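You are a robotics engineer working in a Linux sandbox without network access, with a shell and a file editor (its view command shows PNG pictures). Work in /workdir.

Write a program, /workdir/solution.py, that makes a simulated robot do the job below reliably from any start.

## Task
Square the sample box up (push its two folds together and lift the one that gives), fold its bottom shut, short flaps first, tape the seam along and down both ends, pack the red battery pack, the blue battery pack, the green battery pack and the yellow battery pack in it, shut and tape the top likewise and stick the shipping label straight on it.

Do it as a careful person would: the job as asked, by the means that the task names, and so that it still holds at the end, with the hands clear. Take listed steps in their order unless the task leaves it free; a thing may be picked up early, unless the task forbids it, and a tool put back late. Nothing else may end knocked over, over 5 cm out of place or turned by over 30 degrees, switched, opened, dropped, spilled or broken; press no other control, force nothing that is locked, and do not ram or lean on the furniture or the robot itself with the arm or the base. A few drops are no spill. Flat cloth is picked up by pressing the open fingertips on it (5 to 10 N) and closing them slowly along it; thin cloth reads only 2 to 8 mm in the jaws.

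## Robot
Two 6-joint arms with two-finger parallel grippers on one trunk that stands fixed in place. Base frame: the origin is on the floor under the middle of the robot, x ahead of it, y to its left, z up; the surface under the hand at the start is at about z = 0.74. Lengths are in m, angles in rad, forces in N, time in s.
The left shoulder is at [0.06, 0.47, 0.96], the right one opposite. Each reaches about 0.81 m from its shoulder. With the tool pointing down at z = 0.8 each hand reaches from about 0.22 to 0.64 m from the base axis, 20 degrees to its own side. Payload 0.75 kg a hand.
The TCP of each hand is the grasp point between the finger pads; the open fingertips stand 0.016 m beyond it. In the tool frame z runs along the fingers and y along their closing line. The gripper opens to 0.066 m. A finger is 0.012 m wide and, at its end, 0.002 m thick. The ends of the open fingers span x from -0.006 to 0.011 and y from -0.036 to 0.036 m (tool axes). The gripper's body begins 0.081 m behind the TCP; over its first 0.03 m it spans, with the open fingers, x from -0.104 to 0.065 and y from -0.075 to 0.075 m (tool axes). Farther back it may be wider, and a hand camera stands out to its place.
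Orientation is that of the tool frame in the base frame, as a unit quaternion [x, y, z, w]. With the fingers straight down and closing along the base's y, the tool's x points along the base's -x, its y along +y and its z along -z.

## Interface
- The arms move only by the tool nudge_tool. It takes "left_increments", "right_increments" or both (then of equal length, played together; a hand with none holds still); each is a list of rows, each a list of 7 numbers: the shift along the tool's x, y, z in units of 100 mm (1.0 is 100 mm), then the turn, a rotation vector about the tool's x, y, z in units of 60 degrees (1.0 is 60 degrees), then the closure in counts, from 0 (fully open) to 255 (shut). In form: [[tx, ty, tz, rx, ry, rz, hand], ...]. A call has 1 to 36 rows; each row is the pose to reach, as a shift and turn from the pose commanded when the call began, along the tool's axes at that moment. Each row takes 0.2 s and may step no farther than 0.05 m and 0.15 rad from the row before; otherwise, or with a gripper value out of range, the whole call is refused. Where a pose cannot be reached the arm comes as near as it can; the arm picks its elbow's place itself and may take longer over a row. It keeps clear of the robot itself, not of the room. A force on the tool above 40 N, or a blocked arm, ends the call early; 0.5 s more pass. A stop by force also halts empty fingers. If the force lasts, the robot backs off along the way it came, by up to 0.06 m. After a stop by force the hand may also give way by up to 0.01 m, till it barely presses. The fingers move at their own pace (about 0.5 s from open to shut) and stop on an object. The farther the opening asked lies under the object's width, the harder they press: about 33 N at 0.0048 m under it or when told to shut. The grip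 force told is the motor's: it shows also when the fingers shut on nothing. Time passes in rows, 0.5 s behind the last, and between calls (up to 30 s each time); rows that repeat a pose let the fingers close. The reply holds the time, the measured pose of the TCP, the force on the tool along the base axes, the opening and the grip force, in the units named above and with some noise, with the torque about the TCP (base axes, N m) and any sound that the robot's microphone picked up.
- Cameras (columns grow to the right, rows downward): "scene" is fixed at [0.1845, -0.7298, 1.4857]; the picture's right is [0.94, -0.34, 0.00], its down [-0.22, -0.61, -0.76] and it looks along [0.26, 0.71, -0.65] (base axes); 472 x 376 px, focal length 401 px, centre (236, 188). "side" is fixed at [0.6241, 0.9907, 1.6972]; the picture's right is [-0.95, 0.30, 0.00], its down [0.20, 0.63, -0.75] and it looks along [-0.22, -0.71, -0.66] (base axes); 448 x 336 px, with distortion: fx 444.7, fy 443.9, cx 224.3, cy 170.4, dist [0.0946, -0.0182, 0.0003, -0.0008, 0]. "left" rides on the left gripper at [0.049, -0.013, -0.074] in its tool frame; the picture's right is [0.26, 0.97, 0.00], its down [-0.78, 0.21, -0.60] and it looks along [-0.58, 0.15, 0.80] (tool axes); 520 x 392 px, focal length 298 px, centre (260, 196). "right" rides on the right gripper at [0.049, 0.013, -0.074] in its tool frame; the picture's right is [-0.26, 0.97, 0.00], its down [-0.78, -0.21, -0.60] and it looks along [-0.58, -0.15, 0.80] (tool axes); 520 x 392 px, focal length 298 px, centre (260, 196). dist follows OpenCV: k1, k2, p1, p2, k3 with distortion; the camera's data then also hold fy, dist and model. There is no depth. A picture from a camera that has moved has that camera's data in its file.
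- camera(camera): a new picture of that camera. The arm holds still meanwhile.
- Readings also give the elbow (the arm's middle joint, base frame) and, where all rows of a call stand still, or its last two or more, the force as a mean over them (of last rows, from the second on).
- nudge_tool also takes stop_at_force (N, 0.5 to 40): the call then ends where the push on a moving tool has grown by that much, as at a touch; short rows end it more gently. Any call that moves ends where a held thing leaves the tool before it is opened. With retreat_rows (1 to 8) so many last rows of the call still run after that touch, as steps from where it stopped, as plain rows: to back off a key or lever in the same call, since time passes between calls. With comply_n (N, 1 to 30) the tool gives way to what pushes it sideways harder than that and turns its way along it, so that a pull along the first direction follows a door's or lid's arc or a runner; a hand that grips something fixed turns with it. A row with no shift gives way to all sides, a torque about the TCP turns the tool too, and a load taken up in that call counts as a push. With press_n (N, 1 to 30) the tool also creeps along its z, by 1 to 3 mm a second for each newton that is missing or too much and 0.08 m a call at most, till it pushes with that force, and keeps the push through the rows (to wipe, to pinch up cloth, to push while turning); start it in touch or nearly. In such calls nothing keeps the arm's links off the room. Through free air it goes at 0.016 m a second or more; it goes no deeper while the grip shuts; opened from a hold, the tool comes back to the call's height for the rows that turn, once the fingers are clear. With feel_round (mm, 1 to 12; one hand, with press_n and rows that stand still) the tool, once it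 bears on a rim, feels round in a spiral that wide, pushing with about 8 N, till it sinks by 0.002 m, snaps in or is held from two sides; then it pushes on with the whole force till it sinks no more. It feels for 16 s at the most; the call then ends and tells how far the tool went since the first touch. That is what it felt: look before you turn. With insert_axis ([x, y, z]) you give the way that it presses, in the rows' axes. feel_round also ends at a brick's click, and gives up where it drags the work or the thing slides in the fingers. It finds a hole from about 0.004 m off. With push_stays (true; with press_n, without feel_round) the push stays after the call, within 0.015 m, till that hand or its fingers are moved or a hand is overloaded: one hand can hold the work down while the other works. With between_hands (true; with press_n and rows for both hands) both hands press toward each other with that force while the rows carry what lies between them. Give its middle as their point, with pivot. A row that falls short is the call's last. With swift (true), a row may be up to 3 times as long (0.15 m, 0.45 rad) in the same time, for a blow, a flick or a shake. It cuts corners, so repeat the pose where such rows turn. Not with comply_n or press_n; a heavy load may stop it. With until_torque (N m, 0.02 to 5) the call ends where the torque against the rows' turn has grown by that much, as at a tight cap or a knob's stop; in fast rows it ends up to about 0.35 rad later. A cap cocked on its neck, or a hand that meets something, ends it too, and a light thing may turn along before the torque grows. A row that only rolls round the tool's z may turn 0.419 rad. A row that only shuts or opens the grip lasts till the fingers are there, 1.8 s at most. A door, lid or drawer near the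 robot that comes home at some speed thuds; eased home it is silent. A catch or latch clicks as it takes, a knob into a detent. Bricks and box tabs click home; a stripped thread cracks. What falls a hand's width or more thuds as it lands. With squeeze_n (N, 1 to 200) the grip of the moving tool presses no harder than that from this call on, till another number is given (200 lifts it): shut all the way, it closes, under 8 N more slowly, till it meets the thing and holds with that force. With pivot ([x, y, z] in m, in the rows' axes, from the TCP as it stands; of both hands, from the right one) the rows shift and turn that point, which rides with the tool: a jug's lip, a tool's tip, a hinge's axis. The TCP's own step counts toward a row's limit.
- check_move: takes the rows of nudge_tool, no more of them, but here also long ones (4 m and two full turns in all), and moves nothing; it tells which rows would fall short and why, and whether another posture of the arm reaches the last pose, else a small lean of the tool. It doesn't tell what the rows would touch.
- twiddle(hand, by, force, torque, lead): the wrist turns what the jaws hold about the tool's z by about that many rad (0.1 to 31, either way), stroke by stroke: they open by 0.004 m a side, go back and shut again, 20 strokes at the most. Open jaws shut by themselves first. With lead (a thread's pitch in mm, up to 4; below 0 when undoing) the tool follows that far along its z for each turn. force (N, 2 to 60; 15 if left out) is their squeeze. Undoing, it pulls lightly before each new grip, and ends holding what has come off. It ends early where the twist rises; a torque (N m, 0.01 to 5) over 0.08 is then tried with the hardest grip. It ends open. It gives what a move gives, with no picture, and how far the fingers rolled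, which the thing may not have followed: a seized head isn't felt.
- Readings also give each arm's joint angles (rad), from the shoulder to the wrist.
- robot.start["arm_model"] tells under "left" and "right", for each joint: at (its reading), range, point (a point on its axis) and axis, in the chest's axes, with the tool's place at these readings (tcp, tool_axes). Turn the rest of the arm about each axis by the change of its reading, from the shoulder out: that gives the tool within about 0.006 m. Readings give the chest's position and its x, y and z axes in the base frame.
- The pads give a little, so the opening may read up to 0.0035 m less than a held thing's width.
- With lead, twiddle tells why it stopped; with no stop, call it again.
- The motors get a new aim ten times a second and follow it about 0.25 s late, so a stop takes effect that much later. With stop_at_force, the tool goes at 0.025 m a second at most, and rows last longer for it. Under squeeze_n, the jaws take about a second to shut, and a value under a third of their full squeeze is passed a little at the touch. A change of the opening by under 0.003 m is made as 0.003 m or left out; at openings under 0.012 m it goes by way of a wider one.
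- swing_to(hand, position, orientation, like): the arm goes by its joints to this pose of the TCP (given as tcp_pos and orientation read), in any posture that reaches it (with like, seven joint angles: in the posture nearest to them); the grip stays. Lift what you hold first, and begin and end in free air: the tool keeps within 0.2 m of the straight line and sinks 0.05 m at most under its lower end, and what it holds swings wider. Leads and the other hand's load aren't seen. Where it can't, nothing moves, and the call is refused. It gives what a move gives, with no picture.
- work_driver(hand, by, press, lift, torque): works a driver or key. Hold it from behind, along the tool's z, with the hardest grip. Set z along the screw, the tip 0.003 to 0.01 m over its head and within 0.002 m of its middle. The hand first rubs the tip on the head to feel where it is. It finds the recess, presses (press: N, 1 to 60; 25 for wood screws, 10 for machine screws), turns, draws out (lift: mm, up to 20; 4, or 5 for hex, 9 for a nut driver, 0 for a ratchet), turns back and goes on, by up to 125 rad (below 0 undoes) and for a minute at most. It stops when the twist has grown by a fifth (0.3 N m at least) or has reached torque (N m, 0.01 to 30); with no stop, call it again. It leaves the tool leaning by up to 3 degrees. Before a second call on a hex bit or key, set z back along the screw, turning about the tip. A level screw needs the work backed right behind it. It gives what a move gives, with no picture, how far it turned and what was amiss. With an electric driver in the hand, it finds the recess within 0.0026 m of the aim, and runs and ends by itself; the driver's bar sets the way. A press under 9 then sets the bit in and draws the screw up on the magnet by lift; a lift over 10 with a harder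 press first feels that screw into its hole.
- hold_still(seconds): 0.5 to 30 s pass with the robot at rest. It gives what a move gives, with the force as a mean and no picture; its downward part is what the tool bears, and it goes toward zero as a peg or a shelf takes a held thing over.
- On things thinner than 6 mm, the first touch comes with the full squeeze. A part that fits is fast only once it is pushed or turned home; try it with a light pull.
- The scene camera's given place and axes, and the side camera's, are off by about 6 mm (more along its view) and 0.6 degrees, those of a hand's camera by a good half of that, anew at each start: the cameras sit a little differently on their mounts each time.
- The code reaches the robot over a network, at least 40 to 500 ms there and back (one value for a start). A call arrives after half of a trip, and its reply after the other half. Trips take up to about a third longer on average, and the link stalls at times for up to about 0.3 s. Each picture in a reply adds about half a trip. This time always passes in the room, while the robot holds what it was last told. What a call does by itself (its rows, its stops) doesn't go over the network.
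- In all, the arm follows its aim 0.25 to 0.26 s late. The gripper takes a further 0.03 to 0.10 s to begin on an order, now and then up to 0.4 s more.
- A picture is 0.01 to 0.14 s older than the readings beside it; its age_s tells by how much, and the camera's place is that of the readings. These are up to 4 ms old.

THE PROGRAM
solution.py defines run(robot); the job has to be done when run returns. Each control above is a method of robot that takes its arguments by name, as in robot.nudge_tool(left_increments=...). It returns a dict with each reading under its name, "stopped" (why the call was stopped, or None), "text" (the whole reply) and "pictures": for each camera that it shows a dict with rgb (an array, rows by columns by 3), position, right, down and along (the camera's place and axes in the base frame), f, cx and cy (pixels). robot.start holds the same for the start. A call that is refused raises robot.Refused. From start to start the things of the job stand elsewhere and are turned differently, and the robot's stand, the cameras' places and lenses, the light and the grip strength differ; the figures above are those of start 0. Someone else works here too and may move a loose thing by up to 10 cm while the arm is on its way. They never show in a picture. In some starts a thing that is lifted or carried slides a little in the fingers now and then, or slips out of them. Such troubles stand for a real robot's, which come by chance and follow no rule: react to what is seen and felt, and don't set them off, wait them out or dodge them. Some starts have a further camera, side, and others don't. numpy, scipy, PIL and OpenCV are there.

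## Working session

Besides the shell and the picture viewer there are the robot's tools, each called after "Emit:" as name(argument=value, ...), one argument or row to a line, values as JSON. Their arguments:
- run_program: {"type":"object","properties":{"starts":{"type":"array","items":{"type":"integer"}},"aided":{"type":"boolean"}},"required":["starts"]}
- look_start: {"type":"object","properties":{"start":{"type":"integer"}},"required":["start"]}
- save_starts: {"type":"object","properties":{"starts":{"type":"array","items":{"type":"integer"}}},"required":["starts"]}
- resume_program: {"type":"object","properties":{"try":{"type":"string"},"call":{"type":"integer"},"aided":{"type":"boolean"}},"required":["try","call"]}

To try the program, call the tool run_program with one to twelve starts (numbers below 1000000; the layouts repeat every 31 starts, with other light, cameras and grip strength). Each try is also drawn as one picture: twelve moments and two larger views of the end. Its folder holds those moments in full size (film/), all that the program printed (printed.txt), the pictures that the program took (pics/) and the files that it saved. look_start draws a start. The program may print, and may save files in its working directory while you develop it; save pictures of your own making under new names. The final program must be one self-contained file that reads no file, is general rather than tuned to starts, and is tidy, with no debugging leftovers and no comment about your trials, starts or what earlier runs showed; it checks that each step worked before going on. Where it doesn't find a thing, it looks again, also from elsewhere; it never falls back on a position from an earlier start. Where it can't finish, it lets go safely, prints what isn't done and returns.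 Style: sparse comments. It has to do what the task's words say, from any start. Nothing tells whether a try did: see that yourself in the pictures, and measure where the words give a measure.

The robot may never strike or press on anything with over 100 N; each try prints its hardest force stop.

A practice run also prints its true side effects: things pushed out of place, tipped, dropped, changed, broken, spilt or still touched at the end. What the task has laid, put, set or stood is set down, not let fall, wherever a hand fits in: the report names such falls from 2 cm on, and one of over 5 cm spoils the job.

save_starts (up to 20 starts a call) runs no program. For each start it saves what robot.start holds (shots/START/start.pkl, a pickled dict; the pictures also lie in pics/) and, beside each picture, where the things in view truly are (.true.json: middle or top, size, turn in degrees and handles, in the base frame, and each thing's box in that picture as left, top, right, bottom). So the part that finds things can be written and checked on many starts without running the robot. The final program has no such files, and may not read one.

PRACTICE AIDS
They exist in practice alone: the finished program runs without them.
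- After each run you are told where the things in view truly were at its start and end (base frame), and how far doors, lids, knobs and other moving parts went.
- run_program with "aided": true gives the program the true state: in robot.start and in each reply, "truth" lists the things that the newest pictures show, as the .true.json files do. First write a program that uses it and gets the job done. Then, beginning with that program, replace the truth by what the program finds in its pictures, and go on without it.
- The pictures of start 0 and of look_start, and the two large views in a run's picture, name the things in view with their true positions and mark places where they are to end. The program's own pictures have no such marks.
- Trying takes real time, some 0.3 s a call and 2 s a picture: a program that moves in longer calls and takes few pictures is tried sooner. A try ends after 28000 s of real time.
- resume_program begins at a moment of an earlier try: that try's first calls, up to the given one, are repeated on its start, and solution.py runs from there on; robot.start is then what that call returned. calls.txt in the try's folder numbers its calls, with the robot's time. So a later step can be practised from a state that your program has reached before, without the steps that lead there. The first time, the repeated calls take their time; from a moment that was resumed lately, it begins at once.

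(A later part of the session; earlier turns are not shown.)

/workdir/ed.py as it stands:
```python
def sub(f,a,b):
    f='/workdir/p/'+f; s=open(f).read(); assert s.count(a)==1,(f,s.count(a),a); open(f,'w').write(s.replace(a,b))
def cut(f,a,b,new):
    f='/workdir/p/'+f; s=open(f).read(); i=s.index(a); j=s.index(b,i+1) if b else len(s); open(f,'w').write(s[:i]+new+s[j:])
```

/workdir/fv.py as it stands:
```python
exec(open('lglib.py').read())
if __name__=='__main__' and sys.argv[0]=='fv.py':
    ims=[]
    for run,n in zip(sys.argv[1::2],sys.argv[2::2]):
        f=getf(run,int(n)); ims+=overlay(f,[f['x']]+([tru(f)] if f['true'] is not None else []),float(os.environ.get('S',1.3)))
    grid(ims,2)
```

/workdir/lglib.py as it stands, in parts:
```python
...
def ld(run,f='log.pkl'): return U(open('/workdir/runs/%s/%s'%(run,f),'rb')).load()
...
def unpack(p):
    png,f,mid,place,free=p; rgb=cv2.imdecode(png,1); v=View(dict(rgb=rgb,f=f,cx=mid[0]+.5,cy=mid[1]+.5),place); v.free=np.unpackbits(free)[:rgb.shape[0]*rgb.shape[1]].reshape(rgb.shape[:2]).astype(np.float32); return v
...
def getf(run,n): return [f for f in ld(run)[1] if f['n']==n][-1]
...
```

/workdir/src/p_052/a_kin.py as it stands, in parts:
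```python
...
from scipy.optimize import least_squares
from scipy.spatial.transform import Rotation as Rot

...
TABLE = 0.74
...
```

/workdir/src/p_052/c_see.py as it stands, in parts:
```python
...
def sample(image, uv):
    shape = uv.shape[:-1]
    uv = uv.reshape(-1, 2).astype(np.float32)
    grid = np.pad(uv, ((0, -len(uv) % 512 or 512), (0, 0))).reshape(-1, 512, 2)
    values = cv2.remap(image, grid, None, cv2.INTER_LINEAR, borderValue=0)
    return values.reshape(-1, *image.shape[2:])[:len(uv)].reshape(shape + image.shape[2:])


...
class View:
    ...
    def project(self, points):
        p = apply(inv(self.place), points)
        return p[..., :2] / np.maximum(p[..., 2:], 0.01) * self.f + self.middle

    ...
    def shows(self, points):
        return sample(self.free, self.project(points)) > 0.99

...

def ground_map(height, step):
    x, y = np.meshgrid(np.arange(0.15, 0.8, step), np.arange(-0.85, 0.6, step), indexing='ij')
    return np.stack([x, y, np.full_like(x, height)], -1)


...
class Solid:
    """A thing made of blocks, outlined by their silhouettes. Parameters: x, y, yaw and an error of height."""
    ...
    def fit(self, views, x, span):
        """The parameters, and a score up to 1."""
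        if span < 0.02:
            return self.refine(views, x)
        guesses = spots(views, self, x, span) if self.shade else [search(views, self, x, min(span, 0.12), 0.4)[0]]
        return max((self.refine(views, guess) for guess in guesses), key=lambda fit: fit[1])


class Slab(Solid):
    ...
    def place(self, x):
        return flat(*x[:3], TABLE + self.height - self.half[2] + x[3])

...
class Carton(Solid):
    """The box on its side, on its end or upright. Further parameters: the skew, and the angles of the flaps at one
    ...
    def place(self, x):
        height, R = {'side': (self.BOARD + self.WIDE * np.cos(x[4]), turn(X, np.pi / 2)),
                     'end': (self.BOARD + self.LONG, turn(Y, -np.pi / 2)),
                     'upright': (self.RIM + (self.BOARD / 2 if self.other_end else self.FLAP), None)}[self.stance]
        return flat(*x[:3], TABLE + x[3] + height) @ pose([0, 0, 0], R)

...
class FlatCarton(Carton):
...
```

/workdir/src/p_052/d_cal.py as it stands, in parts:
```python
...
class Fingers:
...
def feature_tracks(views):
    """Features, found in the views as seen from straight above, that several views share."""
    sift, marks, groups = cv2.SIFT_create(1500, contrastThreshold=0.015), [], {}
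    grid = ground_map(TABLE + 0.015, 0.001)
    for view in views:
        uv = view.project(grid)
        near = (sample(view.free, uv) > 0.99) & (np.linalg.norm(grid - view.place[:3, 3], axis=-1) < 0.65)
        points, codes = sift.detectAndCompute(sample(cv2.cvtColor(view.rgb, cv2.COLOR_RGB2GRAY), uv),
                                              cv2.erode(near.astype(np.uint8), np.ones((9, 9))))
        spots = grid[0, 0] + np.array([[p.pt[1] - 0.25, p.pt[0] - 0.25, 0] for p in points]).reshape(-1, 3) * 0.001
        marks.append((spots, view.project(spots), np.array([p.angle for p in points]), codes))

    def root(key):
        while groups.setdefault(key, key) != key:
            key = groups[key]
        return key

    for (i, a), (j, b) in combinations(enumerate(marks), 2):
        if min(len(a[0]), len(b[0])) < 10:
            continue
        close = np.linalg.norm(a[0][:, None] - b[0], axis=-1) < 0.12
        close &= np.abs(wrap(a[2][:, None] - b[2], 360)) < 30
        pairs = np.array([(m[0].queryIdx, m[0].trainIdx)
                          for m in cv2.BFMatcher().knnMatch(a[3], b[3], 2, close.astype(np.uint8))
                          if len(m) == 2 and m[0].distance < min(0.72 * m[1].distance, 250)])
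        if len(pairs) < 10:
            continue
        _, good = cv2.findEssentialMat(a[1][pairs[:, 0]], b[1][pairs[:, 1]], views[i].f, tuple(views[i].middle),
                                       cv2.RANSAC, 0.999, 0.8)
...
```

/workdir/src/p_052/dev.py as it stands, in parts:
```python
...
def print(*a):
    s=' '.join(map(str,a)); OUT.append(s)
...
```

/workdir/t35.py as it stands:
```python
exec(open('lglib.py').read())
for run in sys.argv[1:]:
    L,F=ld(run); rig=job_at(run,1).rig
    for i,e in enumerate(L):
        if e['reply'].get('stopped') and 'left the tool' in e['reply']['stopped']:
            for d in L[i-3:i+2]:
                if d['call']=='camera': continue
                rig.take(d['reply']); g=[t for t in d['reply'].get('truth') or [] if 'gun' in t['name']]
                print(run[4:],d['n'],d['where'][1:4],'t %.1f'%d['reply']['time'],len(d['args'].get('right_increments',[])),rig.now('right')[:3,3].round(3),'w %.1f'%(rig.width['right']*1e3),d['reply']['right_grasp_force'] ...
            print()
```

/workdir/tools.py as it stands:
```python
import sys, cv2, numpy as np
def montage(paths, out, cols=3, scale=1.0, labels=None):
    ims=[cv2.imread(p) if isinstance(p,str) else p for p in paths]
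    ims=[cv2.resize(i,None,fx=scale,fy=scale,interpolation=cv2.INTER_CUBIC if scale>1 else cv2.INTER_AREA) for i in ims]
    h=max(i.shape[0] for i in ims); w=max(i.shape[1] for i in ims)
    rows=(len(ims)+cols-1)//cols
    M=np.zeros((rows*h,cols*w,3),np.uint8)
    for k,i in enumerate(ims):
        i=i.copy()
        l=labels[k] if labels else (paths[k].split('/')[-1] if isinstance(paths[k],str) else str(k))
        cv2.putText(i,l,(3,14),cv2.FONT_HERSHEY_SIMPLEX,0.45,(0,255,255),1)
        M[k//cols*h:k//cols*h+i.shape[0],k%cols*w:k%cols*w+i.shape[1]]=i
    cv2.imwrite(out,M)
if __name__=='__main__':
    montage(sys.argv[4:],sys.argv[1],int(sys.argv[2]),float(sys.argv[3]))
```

```bash
cd /workdir; python3 t35.py 045_start12 051_start0 051_start11 051_start12 052_start0 052_start15 052_start5 2>&1 | cut -c1-230 | head -70; grep -n "not in the fingers" runs/0[45]*/out.txt
```

```text
start12 154 ['set_aside:1262', 'carry:1226', 'settle:343'] t 279.5 0 [ 0.309 -0.381  1.118] w 66.0 0.1 [] 
start12 155 ['set_aside:1262', 'carry:1227', 'jaws:355'] t 281.6 0 [ 0.309 -0.381  1.118] w 66.0 0.0 [] 
start12 156 ['set_aside:1262', 'carry:1233', 'follow:322'] t 282.9 0 [ 0.309 -0.381  1.118] w 66.0 0.1 [] 
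start12 157 ['set_aside:1262', 'carry:1233', 'follow:322'] t 285.3 0 [ 0.309 -0.381  1.118] w 66.0 0.1 [] stopped in row 6 (
start12 158 ['set_aside:1262', 'carry:1241', 'jaws:355'] t 286.2 0 [ 0.309 -0.381  1.118] w 66.0 0.0 [] 

start0 464 ['run:1811', 'follow:339', 'play:307'] t 1158.7 5 [ 0.119 -0.026  0.997] w 22.3 33.2 [([0.163, -0.036, 0.985], -2.0)] 
start0 465 ['follow:339', 'play:307', 'call:312'] t 1163.3 17 [ 0.099 -0.024  1.131] w 22.3 33.0 [([0.143, -0.033, 1.118], 2.0)] 
start0 466 ['follow:339', 'play:307', 'call:312'] t 1166.8 0 [ 0.099 -0.024  1.133] w 22.3 33.3 [([0.143, -0.032, 1.12], 2.0)] 
start0 467 ['return_gun:1790', 'go:416', 'sweep:350'] t 1172.6 31 [ 0.434 -0.295  0.991] w 0.0 25.9 [([0.545, -0.239, 0.769], -9.0)] stopped in row 23 
start0 468 ['lift:1177', 'sweep:350', 'play:307'] t 1175.1 0 [ 0.434 -0.295  0.992] w 0.0 25.6 [([0.545, -0.239, 0.769], -9.0)] 

start11 450 ['follow:339', 'play:307', 'call:312'] t 972.2 17 [ 0.097 -0.033  1.13 ] w 22.1 33.2 [([0.144, -0.041, 1.117], 1.0)] 
start11 451 ['follow:339', 'play:307', 'call:312'] t 975.3 0 [ 0.096 -0.033  1.132] w 22.1 33.2 [([0.143, -0.04, 1.12], 1.0)] 
start11 452 ['return_gun:1790', 'go:416', 'sweep:350'] t 982.2 31 [ 0.391 -0.541  0.893] w 21.9 32.9 [([0.434, -0.526, 0.913], -6.0)] 
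start11 453 ['return_gun:1791', 'sweep:350', 'play:307'] t 983.7 9 [ 0.406 -0.542  0.854] w 0.0 24.5 [([0.43, -0.532, 0.769], 2.0)] stopped in row 4 (
start11 454 ['lift:1177', 'sweep:350', 'play:307'] t 985.8 0 [ 0.407 -0.543  0.854] w 0.0 24.8 [([0.43, -0.532, 0.769], 2.0)] 

start11 565 ['take_gun:1763', 'jaws:375', 'play:307'] t 1240.9 2 [ 0.396 -0.551  0.759] w 21.9 33.2 [([0.435, -0.531, 0.769], 2.0)] 
start11 566 ['take_gun:1767', 'sweep:350', 'play:307'] t 1242.7 5 [ 0.393 -0.55   0.796] w 21.9 32.8 [([0.432, -0.529, 0.808], 2.0)] 
start11 567 ['take_gun:1768', 'sweep:350', 'play:307'] t 1245.0 7 [ 0.392 -0.549  0.892] w 21.9 32.6 [([0.427, -0.527, 0.91], 4.0)] 
start11 568 ['go:416', 'sweep:350', 'play:307'] t 1246.4 34 [ 0.435 -0.524  0.93 ] w 0.0 25.8 [([0.477, -0.616, 0.786], -9.0)] stopped in row 4 (
start11 569 ['lift:1177', 'sweep:350', 'play:307'] t 1248.7 0 [ 0.435 -0.524  0.93 ] w 0.0 25.8 [([0.477, -0.616, 0.786], -9.0)] 

start12 453 ['take_gun:1762', 'settle:360', 'play:307'] t 986.5 1 [ 0.379 -0.687  0.76 ] w 50.8 0.1 [([0.418, -0.664, 0.769], 6.0)] 
start12 454 ['take_gun:1763', 'jaws:375', 'play:307'] t 987.7 2 [ 0.379 -0.687  0.76 ] w 21.9 32.9 [([0.418, -0.665, 0.769], 7.0)] 
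start12 455 ['take_gun:1767', 'sweep:350', 'play:307'] t 989.5 6 [ 0.378 -0.682  0.798] w 21.8 32.7 [([0.417, -0.661, 0.808], 7.0)] 
start12 456 ['take_gun:1768', 'sweep:350', 'play:307'] t 991.1 7 [ 0.383 -0.684  0.871] w 0.0 26.0 [([0.407, -0.681, 0.769], 9.0)] stopped in row 5 (
start12 457 ['lift:1177', 'sweep:350', 'play:307'] t 993.3 0 [ 0.383 -0.683  0.871] w 0.0 25.7 [([0.407, -0.681, 0.769], 9.0)] 

start0 542 ['lay_strip:1955', 'run:1904', 'follow:339'] t 1550.5 5 [ 0.116 -0.027  0.997] w 22.3 33.0 [([0.162, -0.038, 0.984], 1.0)] 
start0 543 ['lay_strip:1956', 'follow:339', 'play:307'] t 1555.2 17 [ 0.101 -0.025  1.129] w 22.3 32.7 [([0.148, -0.035, 1.116], 3.0)] 
start0 544 ['lay_strip:1957', 'follow:339', 'play:307'] t 1558.9 0 [ 0.101 -0.025  1.132] w 22.3 33.0 [([0.148, -0.035, 1.118], 3.0)] 
start0 545 ['lay_strip:1958', 'return_gun:1859', 'go:416'] t 1571.2 36 [ 0.195 -0.418  1.018] w 0.0 26.0 [] stopped in row 35 
start0 546 ['lift:1181', 'sweep:350', 'play:307'] t 1573.9 0 [ 0.195 -0.418  1.018] w 0.0 25.4 [([0.484, -0.571, 0.767], -166.0)] 

start15 475 ['lay_strip:1917', 'take_gun:1830', 'settle:360'] t 1106.4 1 [ 0.461 -0.56   0.757] w 52.8 0.1 [([0.496, -0.531, 0.769], 15.0)] 
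start15 476 ['lay_strip:1917', 'take_gun:1830', 'settle:360'] t 1107.4 1 [ 0.46  -0.559  0.757] w 52.8 0.1 [([0.496, -0.531, 0.769], 15.0)] 
start15 477 ['lay_strip:1917', 'take_gun:1833', 'jaws:375'] t 1108.9 2 [ 0.459 -0.56   0.757] w 22.0 24.6 [([0.496, -0.529, 0.769], 15.0)] 
start15 478 ['lay_strip:1917', 'take_gun:1836', 'follow:339'] t 1112.4 22 [ 0.458 -0.51   0.824] w 0.0 18.4 [([0.474, -0.436, 0.769], -9.0)] stopped in row 13 
start15 479 ['lift:1181', 'sweep:350', 'play:307'] t 1115.0 0 [ 0.458 -0.51   0.824] w 0.0 18.2 [([0.474, -0.436, 0.769], -9.0)] 

start15 619 ['lay_strip:1917', 'take_gun:1830', 'settle:360'] t 1448.4 1 [ 0.463 -0.564  0.757] w 52.8 0.1 [([0.5, -0.535, 0.769], 13.0)] 
start15 620 ['lay_strip:1917', 'take_gun:1833', 'jaws:375'] t 1449.9 2 [ 0.462 -0.563  0.757] w 22.0 25.2 [([0.501, -0.533, 0.769], 13.0)] 
start15 621 ['lay_strip:1917', 'take_gun:1836', 'follow:339'] t 1455.2 22 [ 0.46  -0.453  0.854] w 22.0 25.4 [([0.505, -0.45, 0.872], 17.0)] 
start15 622 ['lay_strip:1922', 'go:416', 'sweep:350'] t 1458.2 36 [ 0.467 -0.425  0.889] w 0.0 18.6 [([0.424, -0.346, 0.769], 59.0)] stopped in row 9 (
start15 623 ['lift:1181', 'sweep:350', 'play:307'] t 1460.6 0 [ 0.468 -0.425  0.889] w 0.0 18.3 [([0.424, -0.346, 0.769], 59.0)] 

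start5 570 ['lay_strip:1955', 'run:1904', 'follow:339'] t 1522.1 5 [ 0.121 -0.025  0.997] w 23.6 21.6 [([0.174, -0.036, 0.979], -1.0)] 
start5 571 ['lay_strip:1956', 'follow:339', 'play:307'] t 1526.5 17 [ 0.1   -0.021  1.129] w 23.6 22.2 [([0.153, -0.031, 1.111], 3.0)] 
start5 572 ['lay_strip:1957', 'follow:339', 'play:307'] t 1530.1 0 [ 0.1   -0.021  1.13 ] w 23.6 21.7 [([0.153, -0.03, 1.112], 3.0)] 
start5 573 ['lay_strip:1958', 'return_gun:1859', 'go:416'] t 1541.4 36 [ 0.203 -0.394  1.013] w 0.0 16.5 [([0.29, -0.507, 0.772], -84.0)] stopped in row 33 
start5 574 ['lift:1181', 'sweep:350', 'play:307'] t 1543.8 0 [ 0.203 -0.394  1.013] w 0.0 16.8 [([0.284, -0.508, 0.769], -82.0)] 

runs/051_start0/out.txt:13:trouble: the green pack is not in the fingers
```

```bash
cd /workdir; grep -n -A12 "== 11" runs/052_start17/out.txt | cut -c1-200; cat > t41.py <<'E'
exec(open('lglib.py').read())
class Shut(Carton):
    spread=FlatCarton.spread; refine=Solid.refine
def test(run,n):
    f=getf(run,n); V=[unpack(p) for p in f['views'][-1]]; x0=f['guesses'][0][1]; print(run,n,'k',f['k'],f['x'].round(3),'true',None if f['true'] is None else f['true'].round(3))
    p=np.r_[x0[:2],0,0,0]
    for name,m,x in (('end',Carton('end',90),np.r_[p,0,0,0,0]),('open up',Carton('upright',90),np.r_[p,0,0,0,0]),('bottom up',Shut('upright'),np.r_[p,[np.pi/2]*4]),('end pi',Carton('end',90),np.r_[x0[:2],np.pi,np.zeros(6)])):
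        t=time.time(); a=m.fit(V,x,0.01); b=m.fit(V,x,0.14); print('   %-10s %.2f %.2f'%(name,a[1],b[1]),b[0].round(3),'%.0fs'%(time.time()-t))
for run,n in zip(sys.argv[1::2],sys.argv[2::2]): test(run,int(n))
E
python3 t41.py 052_start17 425 052_start17 456; grep -A2 "== 1[012] " runs/052_start11/out.txt runs/052_start23/out.txt | grep "box k" | cut -c1-200
```

```text
51:== 11 tip the box on its end [406] t=920
52-  [410] near box True share 0.50 moved -1.4 -0.0 0.4 0.1
53-  [425] box k=1 looks=1 share 0.43 at 323.0 -43.7 -0.6 1.4 -1.0 95.3 88.5 88.4 84.4 | err -0.2 -2.1 1.7 74.6 1.3 94.4 88.1 88.4 84.4
54-trouble: the box did not turn over
55-  [435] box k=0 looks=1 share 0.40 at 321.5 -41.9 -1.4 1.3 -3.2 95.3 94.6 87.7 82.0 | err -1.7 -0.3 0.9 74.5 -0.9 94.4 94.2 87.7 82.0
56-  [439] near box False share 0.20 moved -1.3 1.9 0.1 -0.2
57-  [441] near box True share 0.50 moved -0.5 -3.3 -0.4 -0.3
58-      truth fits badly 0.005
59-  [456] box k=0 looks=1 share 0.37 at 345.1 -34.2 1.1 0.3 -0.2 -0.8 -8.2 0.6 47.7 | err 75.0 8.1 1.1 0.5 0.3 -91.0 -98.4 -89.3 -42.2
60-== 12 set the box upright [457] t=1095
61-  [461] near box False share 0.14 moved -1.0 0.2 0.1 0.0
62-  [463] near box True share 0.36 moved 0.2 0.0 0.1 0.1
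63-      truth fits badly 0.005
052_start17 425 k 1 [ 0.323 -0.044 -0.011  0.001 -0.017  1.663  1.545  1.543  1.473] true [ 0.323 -0.042 -0.039 -0.073 -0.04   0.016  0.007 -0.     0.   ]
   end        0.26 0.32 [ 0.385 -0.048  0.045 -0.003  0.049 -0.224  0.204 -0.215 -0.219] 8s
   open up    0.45 0.62 [ 0.324 -0.042 -0.041 -0.001 -0.043 -0.006 -0.003  0.015 -0.03 ] 8s
   bottom up  0.31 0.44 [ 0.325 -0.043 -0.029  0.001 -0.003  1.57   1.57   1.571  1.571] 4s
   end pi     0.23 0.30 [ 0.271 -0.067  3.311 -0.001  0.131  0.239 -0.436 -0.168 -0.029] 7s
052_start17 456 k 0 [ 0.345 -0.034  0.02   0.    -0.003 -0.015 -0.143  0.011  0.833] true [ 0.27  -0.042  0.001 -0.    -0.008  1.574  1.574  1.569  1.569]
   end        0.34 0.36 [ 0.345 -0.034  0.02   0.    -0.003 -0.015 -0.143  0.011  0.833] 6s
   open up    0.21 0.22 [ 0.337 -0.064 -0.058 -0.002 -0.067  0.006  0.193 -0.044  0.055] 5s
   bottom up  0.26 0.25 [ 0.343 -0.064  0.012 -0.004 -0.     1.571  1.571  1.571  1.571] 2s
   end pi     0.24 0.42 [ 0.271 -0.039  3.139 -0.001 -0.011 -0.017  0.112 -0.008  0.254] 5s
runs/052_start23/out.txt-  [483] box k=0 looks=1 share 0.58 at 369.3 2.6 1.6 -1.2 -2.2 1.2 -0.5 -0.5 -0.7 | err 0.0 -0.2 -0.1 -1.2 0.0 0.1 -0.2 -0.5 -1.0
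```

```bash
cd /workdir; for r in runs/05[012]_start*; do awk -v r=${r#runs/} '/^== /{s=$2} (s==11||s==12)&&/box k=/{gsub(/[\[\]]/,"",$1); print r,$1,s,$3,$6}' $r/out.txt; done | head -40
```

```text
050_start2 358 11 k=0 0.67
050_start4 387 11 k=0 0.63
050_start8 372 11 k=0 0.58
052_start11 411 11 k=0 0.44
052_start11 434 12 k=0 0.63
052_start17 425 11 k=1 0.43
052_start17 435 11 k=0 0.40
052_start17 456 11 k=0 0.37
052_start17 478 12 k=1 0.42
052_start17 488 12 k=0 0.36
052_start17 509 12 k=1 0.43
052_start17 519 12 k=0 0.38
052_start17 541 12 k=1 0.46
052_start17 551 12 k=0 0.38
052_start17 572 12 k=1 0.44
052_start23 463 11 k=0 0.46
052_start23 483 12 k=0 0.58awk: fatal: cannot open file `runs/052_start13/out.txt' for reading: No such file or directory
awk: fatal: cannot open file `runs/052_start21/out.txt' for reading: No such file or directory
awk: fatal: cannot open file `runs/052_start26/out.txt' for reading: No such file or directory
```

```bash
cd /workdir; python3 t41.py 052_start11 411 052_start23 463 052_start11 434 052_start17 488 | cut -c1-60; S=1 python3 fv.py 052_start11 411 052_start17 456
```

```text
052_start11 411 k 0 [ 0.348 -0.046 -0.022 -0.001 -0.013  0.1
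   end        0.44 0.44 [ 0.348 -0.046 -0.022 -0.001 -0.013 
   open up    0.19 0.20 [ 0.292 -0.153 -0.067  0.    -0.047 
   bottom up  0.20 0.26 [ 0.349  0.079  0.002  0.003 -0.    
   end pi     0.26 0.35 [ 0.275 -0.046  3.126 -0.002 -0.005 
052_start23 463 k 0 [ 0.348 -0.044 -0.023 -0.002 -0.015  0.1
   end        0.46 0.46 [ 0.348 -0.044 -0.021 -0.002 -0.016 
   open up    0.28 0.26 [ 0.348  0.069  0.042  0.003 -0.024 
   bottom up  0.19 0.26 [ 0.358  0.075  0.017 -0.    -0.    
   end pi     0.28 0.38 [ 0.274 -0.044  3.14  -0.     0.011 
052_start11 434 k 0 [ 0.368 -0.013 -0.016 -0.001 -0.042  0.0
   end        0.22 0.25 [ 0.385 -0.017 -0.079 -0.     0.064 
   open up    0.62 0.63 [ 0.368 -0.013 -0.017 -0.001 -0.043 
   bottom up  0.32 0.34 [ 0.368 -0.015  0.032  0.    -0.002 
   end pi     0.21 0.28 [ 0.309 -0.012  3.068 -0.003 -0.007 
052_start17 488 k 0 [ 0.324 -0.001 -0.176  0.001 -0.019  0.0
   end        0.30 0.34 [ 0.324 -0.001 -0.175  0.001 -0.02  
   open up    0.17 0.32 [ 0.284  0.113 -0.186 -0.003  0.025 
   bottom up  0.13 0.22 [ 0.278  0.1   -0.212 -0.002  0.001 
   end pi     0.26 0.42 [ 0.251  0.008  2.953 -0.001 -0.014 
```

View /workdir/v/a.png

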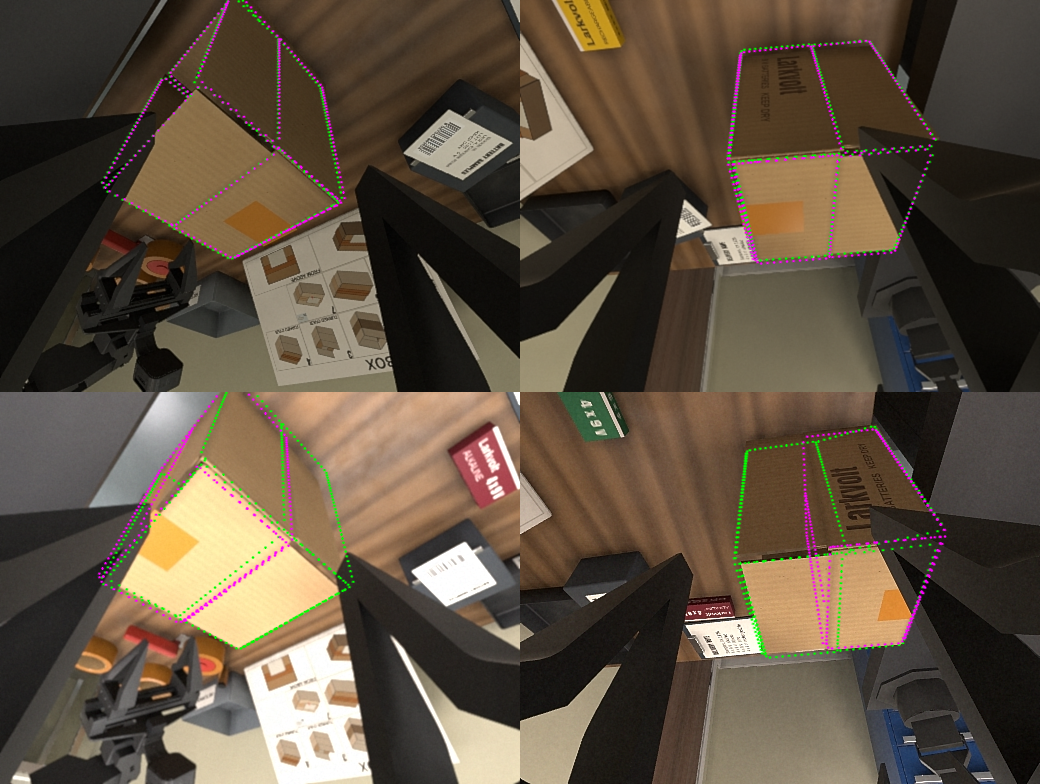

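```bash
cd /workdir; cat > e.py <<'E'
from ed import *
cut('d_cal.py',"    grid = ground_map(TABLE + 0.015, 0.001)\n","    def root(key):",
'''    coarse = ground_map(TABLE + 0.015, 0.01)
    for view in views:
        shown = coarse[view.shows(coarse) & (np.linalg.norm(coarse - view.place[:3, 3], axis=-1) < 0.65)]
        grid = ground_map(TABLE + 0.015, 0.001, shown.min(0), shown.max(0) + 0.01)
        uv = view.project(grid)
        near = (sample(view.free, uv) > 0.99) & (np.linalg.norm(grid - view.place[:3, 3], axis=-1) < 0.65)
        points, codes = sift.detectAndCompute(sample(cv2.cvtColor(view.rgb, cv2.COLOR_RGB2GRAY), uv),
                                              cv2.erode(near.astype(np.uint8), np.ones((9, 9))))
        spots = grid[0, 0] + np.array([[p.pt[1] - 0.25, p.pt[0] - 0.25, 0] for p in points]).reshape(-1, 3) * 0.001
        marks.append((spots, view.project(spots), np.array([p.angle for p in points]), codes))

''')
sub('d_cal.py',"np.linalg.norm(a[0][:, None] - b[0], axis=-1) < 0.12","cdist(a[0], b[0]) < 0.12")
sub('a_kin.py',"from scipy.spatial.transform","from scipy.spatial.distance import cdist\nfrom scipy.spatial.transform")
sub('c_see.py','''def ground_map(height, step):
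    x, y = np.meshgrid(np.arange(0.15, 0.8, step), np.arange(-0.85, 0.6, step), indexing='ij')''','''def ground_map(height, step, low=(0.15, -0.85), high=(0.8, 0.6)):
    x, y = np.meshgrid(np.arange(low[0], high[0], step), np.arange(low[1], high[1], step), indexing='ij')''')
E
python3 e.py; python3 t42.py 052_start11;  python3 t42.py 052_start5
```

```text
import 98 MB peak 97 now 0s
views 197 MB peak 197 now 0s
calibrated 330 MB peak 290 now 13s
surveyed 330 MB peak 292 now 40s
box [ 0. -0.  0. -0.]
gun [-0.1  0.1  0.3 -0. ]
label [-0.  -0.   0.1 -0. ]
red [ 0.  -0.1  0.1 -0. ]
blue [ 0.  -0.1  0.   0. ]
green [ 0.  -0.   0.1  0. ]
yellow [-0.1 -0.1 -0.1  0. ]
import 98 MB peak 98 now 0s
views 197 MB peak 198 now 0s
calibrated 332 MB peak 286 now 8s
surveyed 332 MB peak 299 now 36s
box [ 0.   0.  -0.1  0. ]
gun [-0.1 -0.2 -1.9 -0.1]
label [ 0.   0.   0.3 -0. ]
red [ 0.  -0.   0.2 -0. ]
blue [ 0.  -0.   0.2 -0. ]
green [ 0.  -0.   0.2  0. ]
yellow [0.  0.  0.1 0. ]
```

```bash
cd /workdir; grep -n "gun" runs/052_start0/out.txt | tail -6 | cut -c1-160; grep -n "gun" runs/051_start11/out.txt | tail -6 | cut -c1-160; grep -n "gun" runs/052_start5/out.txt | tail -4 | cut -c1-160; cat > t43.py <<'E'
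exec(open('lglib.py').read())
ims=[]
for run,a in (('052_start0',546),('051_start11',569)):
    L,F=ld(run); fs=[f for f in F if f['name']=='gun' and f['n']>a and f['k']!='near']
    f=fs[0]; print(run,f['n'],len(f['views']),[t for t in f['T'] if 'gun' in t['name']][-1:])
    for vs in f['views'][:2]: ims.append(unpack(vs[0]).rgb[...,::-1])
    print([g['n'] for g in fs])
grid(ims,2)
E
python3 t43.py
```

```text
46:  [374] gun k=0 looks=1 share 0.90 at 444.4 -449.3 9.0 -0.4 | err 0.7 -0.1 0.1 -0.4
47:  [382] near gun True share 0.71 moved -0.8 -0.3 0.4 0.1
54:  [481] gun k=0 looks=1 share 0.88 at 450.3 -450.7 9.3 -0.4 | err 0.6 -0.5 0.3 -0.4
55:  [489] near gun True share 0.64 moved -0.4 -0.4 0.5 0.0
62:  [630] gun k=None looks=2 share 0.08 at 185.2 -419.6 9.3 0.0 | err -297.4 152.7 175.3 2.0
63:trouble: the gun is not to be seen
48:  [399] near gun True share 0.49 moved -1.0 0.8 -0.2 -0.2
51:   [453] ['tape:1862', 'return_gun:1791'] heard: thud | stopped in row 4 (right hand): the held thing left the tool; the commanded pose is now the measured o
54:  [468] gun k=0 looks=1 share 0.90 at 430.4 -532.2 1.7 -0.3 | err -0.1 1.1 -0.5 -0.3
55:  [475] near gun True share 0.86 moved -1.2 -0.7 0.6 -0.0
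61:  [555] gun k=0 looks=1 share 0.92 at 433.6 -533.6 2.4 -0.2 | err -0.9 -0.3 0.2 -0.2
62:  [562] near gun True share 0.76 moved -1.1 0.0 0.0 -0.2
58:  [511] gun k=0 looks=1 share 0.86 at 474.5 -449.4 4.0 0.4 | err -1.1 -0.3 0.1 0.4
59:  [519] near gun True share 0.59 moved -1.0 -1.2 -0.3 -0.1
65:  [588] gun k=0 looks=1 share 0.89 at 278.9 -509.6 -81.8 -0.5 | err 0.3 -0.6 0.3 -0.5
66:trouble: the gun is out of reach
052_start0 630 2 [{'name': 'red tape gun', 'centre': [0.484, -0.571, 0.767], 'size': [0.307, 0.125, 0.058], 'yaw': -166.0, 'tilt': 176, 'foot_top_z': [0.727, 0.808], 'handles': [[0.579, -0.565, 0.761]], 'n': 629}]
[630]Traceback (most recent call last):
  File "/workdir/t43.py", line 5, in <module>
    f=fs[0]; print(run,f['n'],len(f['views']),[t for t in f['T'] if 'gun' in t['name']][-1:])
      ~~^^^
IndexError: list index out of range
```

```bash
cd /workdir; tail -5 runs/051_start11/out.txt | cut -c1-200; cat > t43.py <<'E'
exec(open('lglib.py').read())
for run,a in (('052_start0',546),('051_start11',569)):
    L,F=ld(run); print([(e['n'],e['args']['camera']) for e in L if e['n']>a and e['call']=='camera'][:40]); print([t for t in L[-2]['reply'].get('truth') or [] if 'gun' in t['name']])
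E
python3 t43.py; ls runs/052_start0/pics | tail -60 | tr '\n' ' '; ls runs/051_start11/pics | tail -5;  ls runs/051_start11/film
```

```text
  [555] gun k=0 looks=1 share 0.92 at 433.6 -533.6 2.4 -0.2 | err -0.9 -0.3 0.2 -0.2
  [562] near gun True share 0.76 moved -1.1 0.0 0.0 -0.2
   [568] ['tape:1829', 'go:416'] heard: thud | stopped in row 4 (right hand): the held thing left the tool; the commanded pose is now the measured one
trouble: stopped in row 4 (right hand): the held thing left the tool; the commanded pose is now the measured one
FAILED Trouble('four attempts have failed') [('attempt', 1158)]
[(552, 'left'), (556, 'right'), (560, 'right'), (563, 'right'), (568, 'left'), (571, 'left'), (574, 'left'), (577, 'left'), (580, 'left'), (583, 'left'), (586, 'left'), (589, 'left'), (592, 'left'), (595, 'left'), (599, 'right'), (602, 'right'), (605, 'right'), (608, 'right'), (611, 'right'), (614, 'right'), (617, 'right'), (620, 'right'), (623, 'right'), (626, 'right'), (629, 'right'), (635, 'side')]
[{'name': 'red tape gun', 'centre': [0.484, -0.571, 0.767], 'size': [0.307, 0.125, 0.058], 'yaw': -166.0, 'tilt': 176, 'foot_top_z': [0.727, 0.808], 'handles': [[0.579, -0.565, 0.761]]}]
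[(576, 'side')]
[{'name': 'red tape gun', 'centre': [0.477, -0.616, 0.786], 'size': [0.307, 0.125, 0.058], 'yaw': -9.0, 'tilt': 90, 'foot_top_z': [0.706, 0.865], 'handles': [[0.387, -0.602, 0.758]]}]
551_right.json 551_right.png 562_right.json 562_right.png 563_side.json 563_side.png 566_left.json 566_left.png 616_left.json 616_left.png 620_right.json 620_right.png 624_right.json 624_right.png 627_right.json 627_right.png 632_left.json 632_left.png 635_left.json 635_left.png 638_left.json 638_left.png 642_left.json 642_left.png 645_left.json 645_left.png 648_left.json 648_left.png 651_left.json 651_left.png 654_left.json 654_left.png 657_left.json 657_left.png 660_left.json 660_left.png 664_right.json 664_right.png 667_right.json 667_right.png 670_right.json 670_right.png 673_right.json 673_right.png 677_right.json 677_right.png 680_right.json 680_right.png 683_right.json 683_right.png 686_right.json 686_right.png 689_right.json 689_right.png 692_right.json 692_right.png 695_right.json 695_right.png 701_side.json 701_side.png 609_right.png
616_right.json
616_right.png
630_side.json
630_side.png
00_0s.png
01_39s.png
02_78s.png
03_107s.png
04_187s.png
05_265s.png
06_379s.png
07_549s.png
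08_773s.png
09_918s.png
10_1085s.png
11_1263s.png
```

```bash
cd /workdir; R=runs/052_start0/pics; python3 tools.py v/a.png 3 0.9 $R/667_right.png $R/670_right.png $R/689_right.png $R/692_right.png $R/695_right.png runs/051_start11/pics/630_side.png
```

```text
(no output)
```

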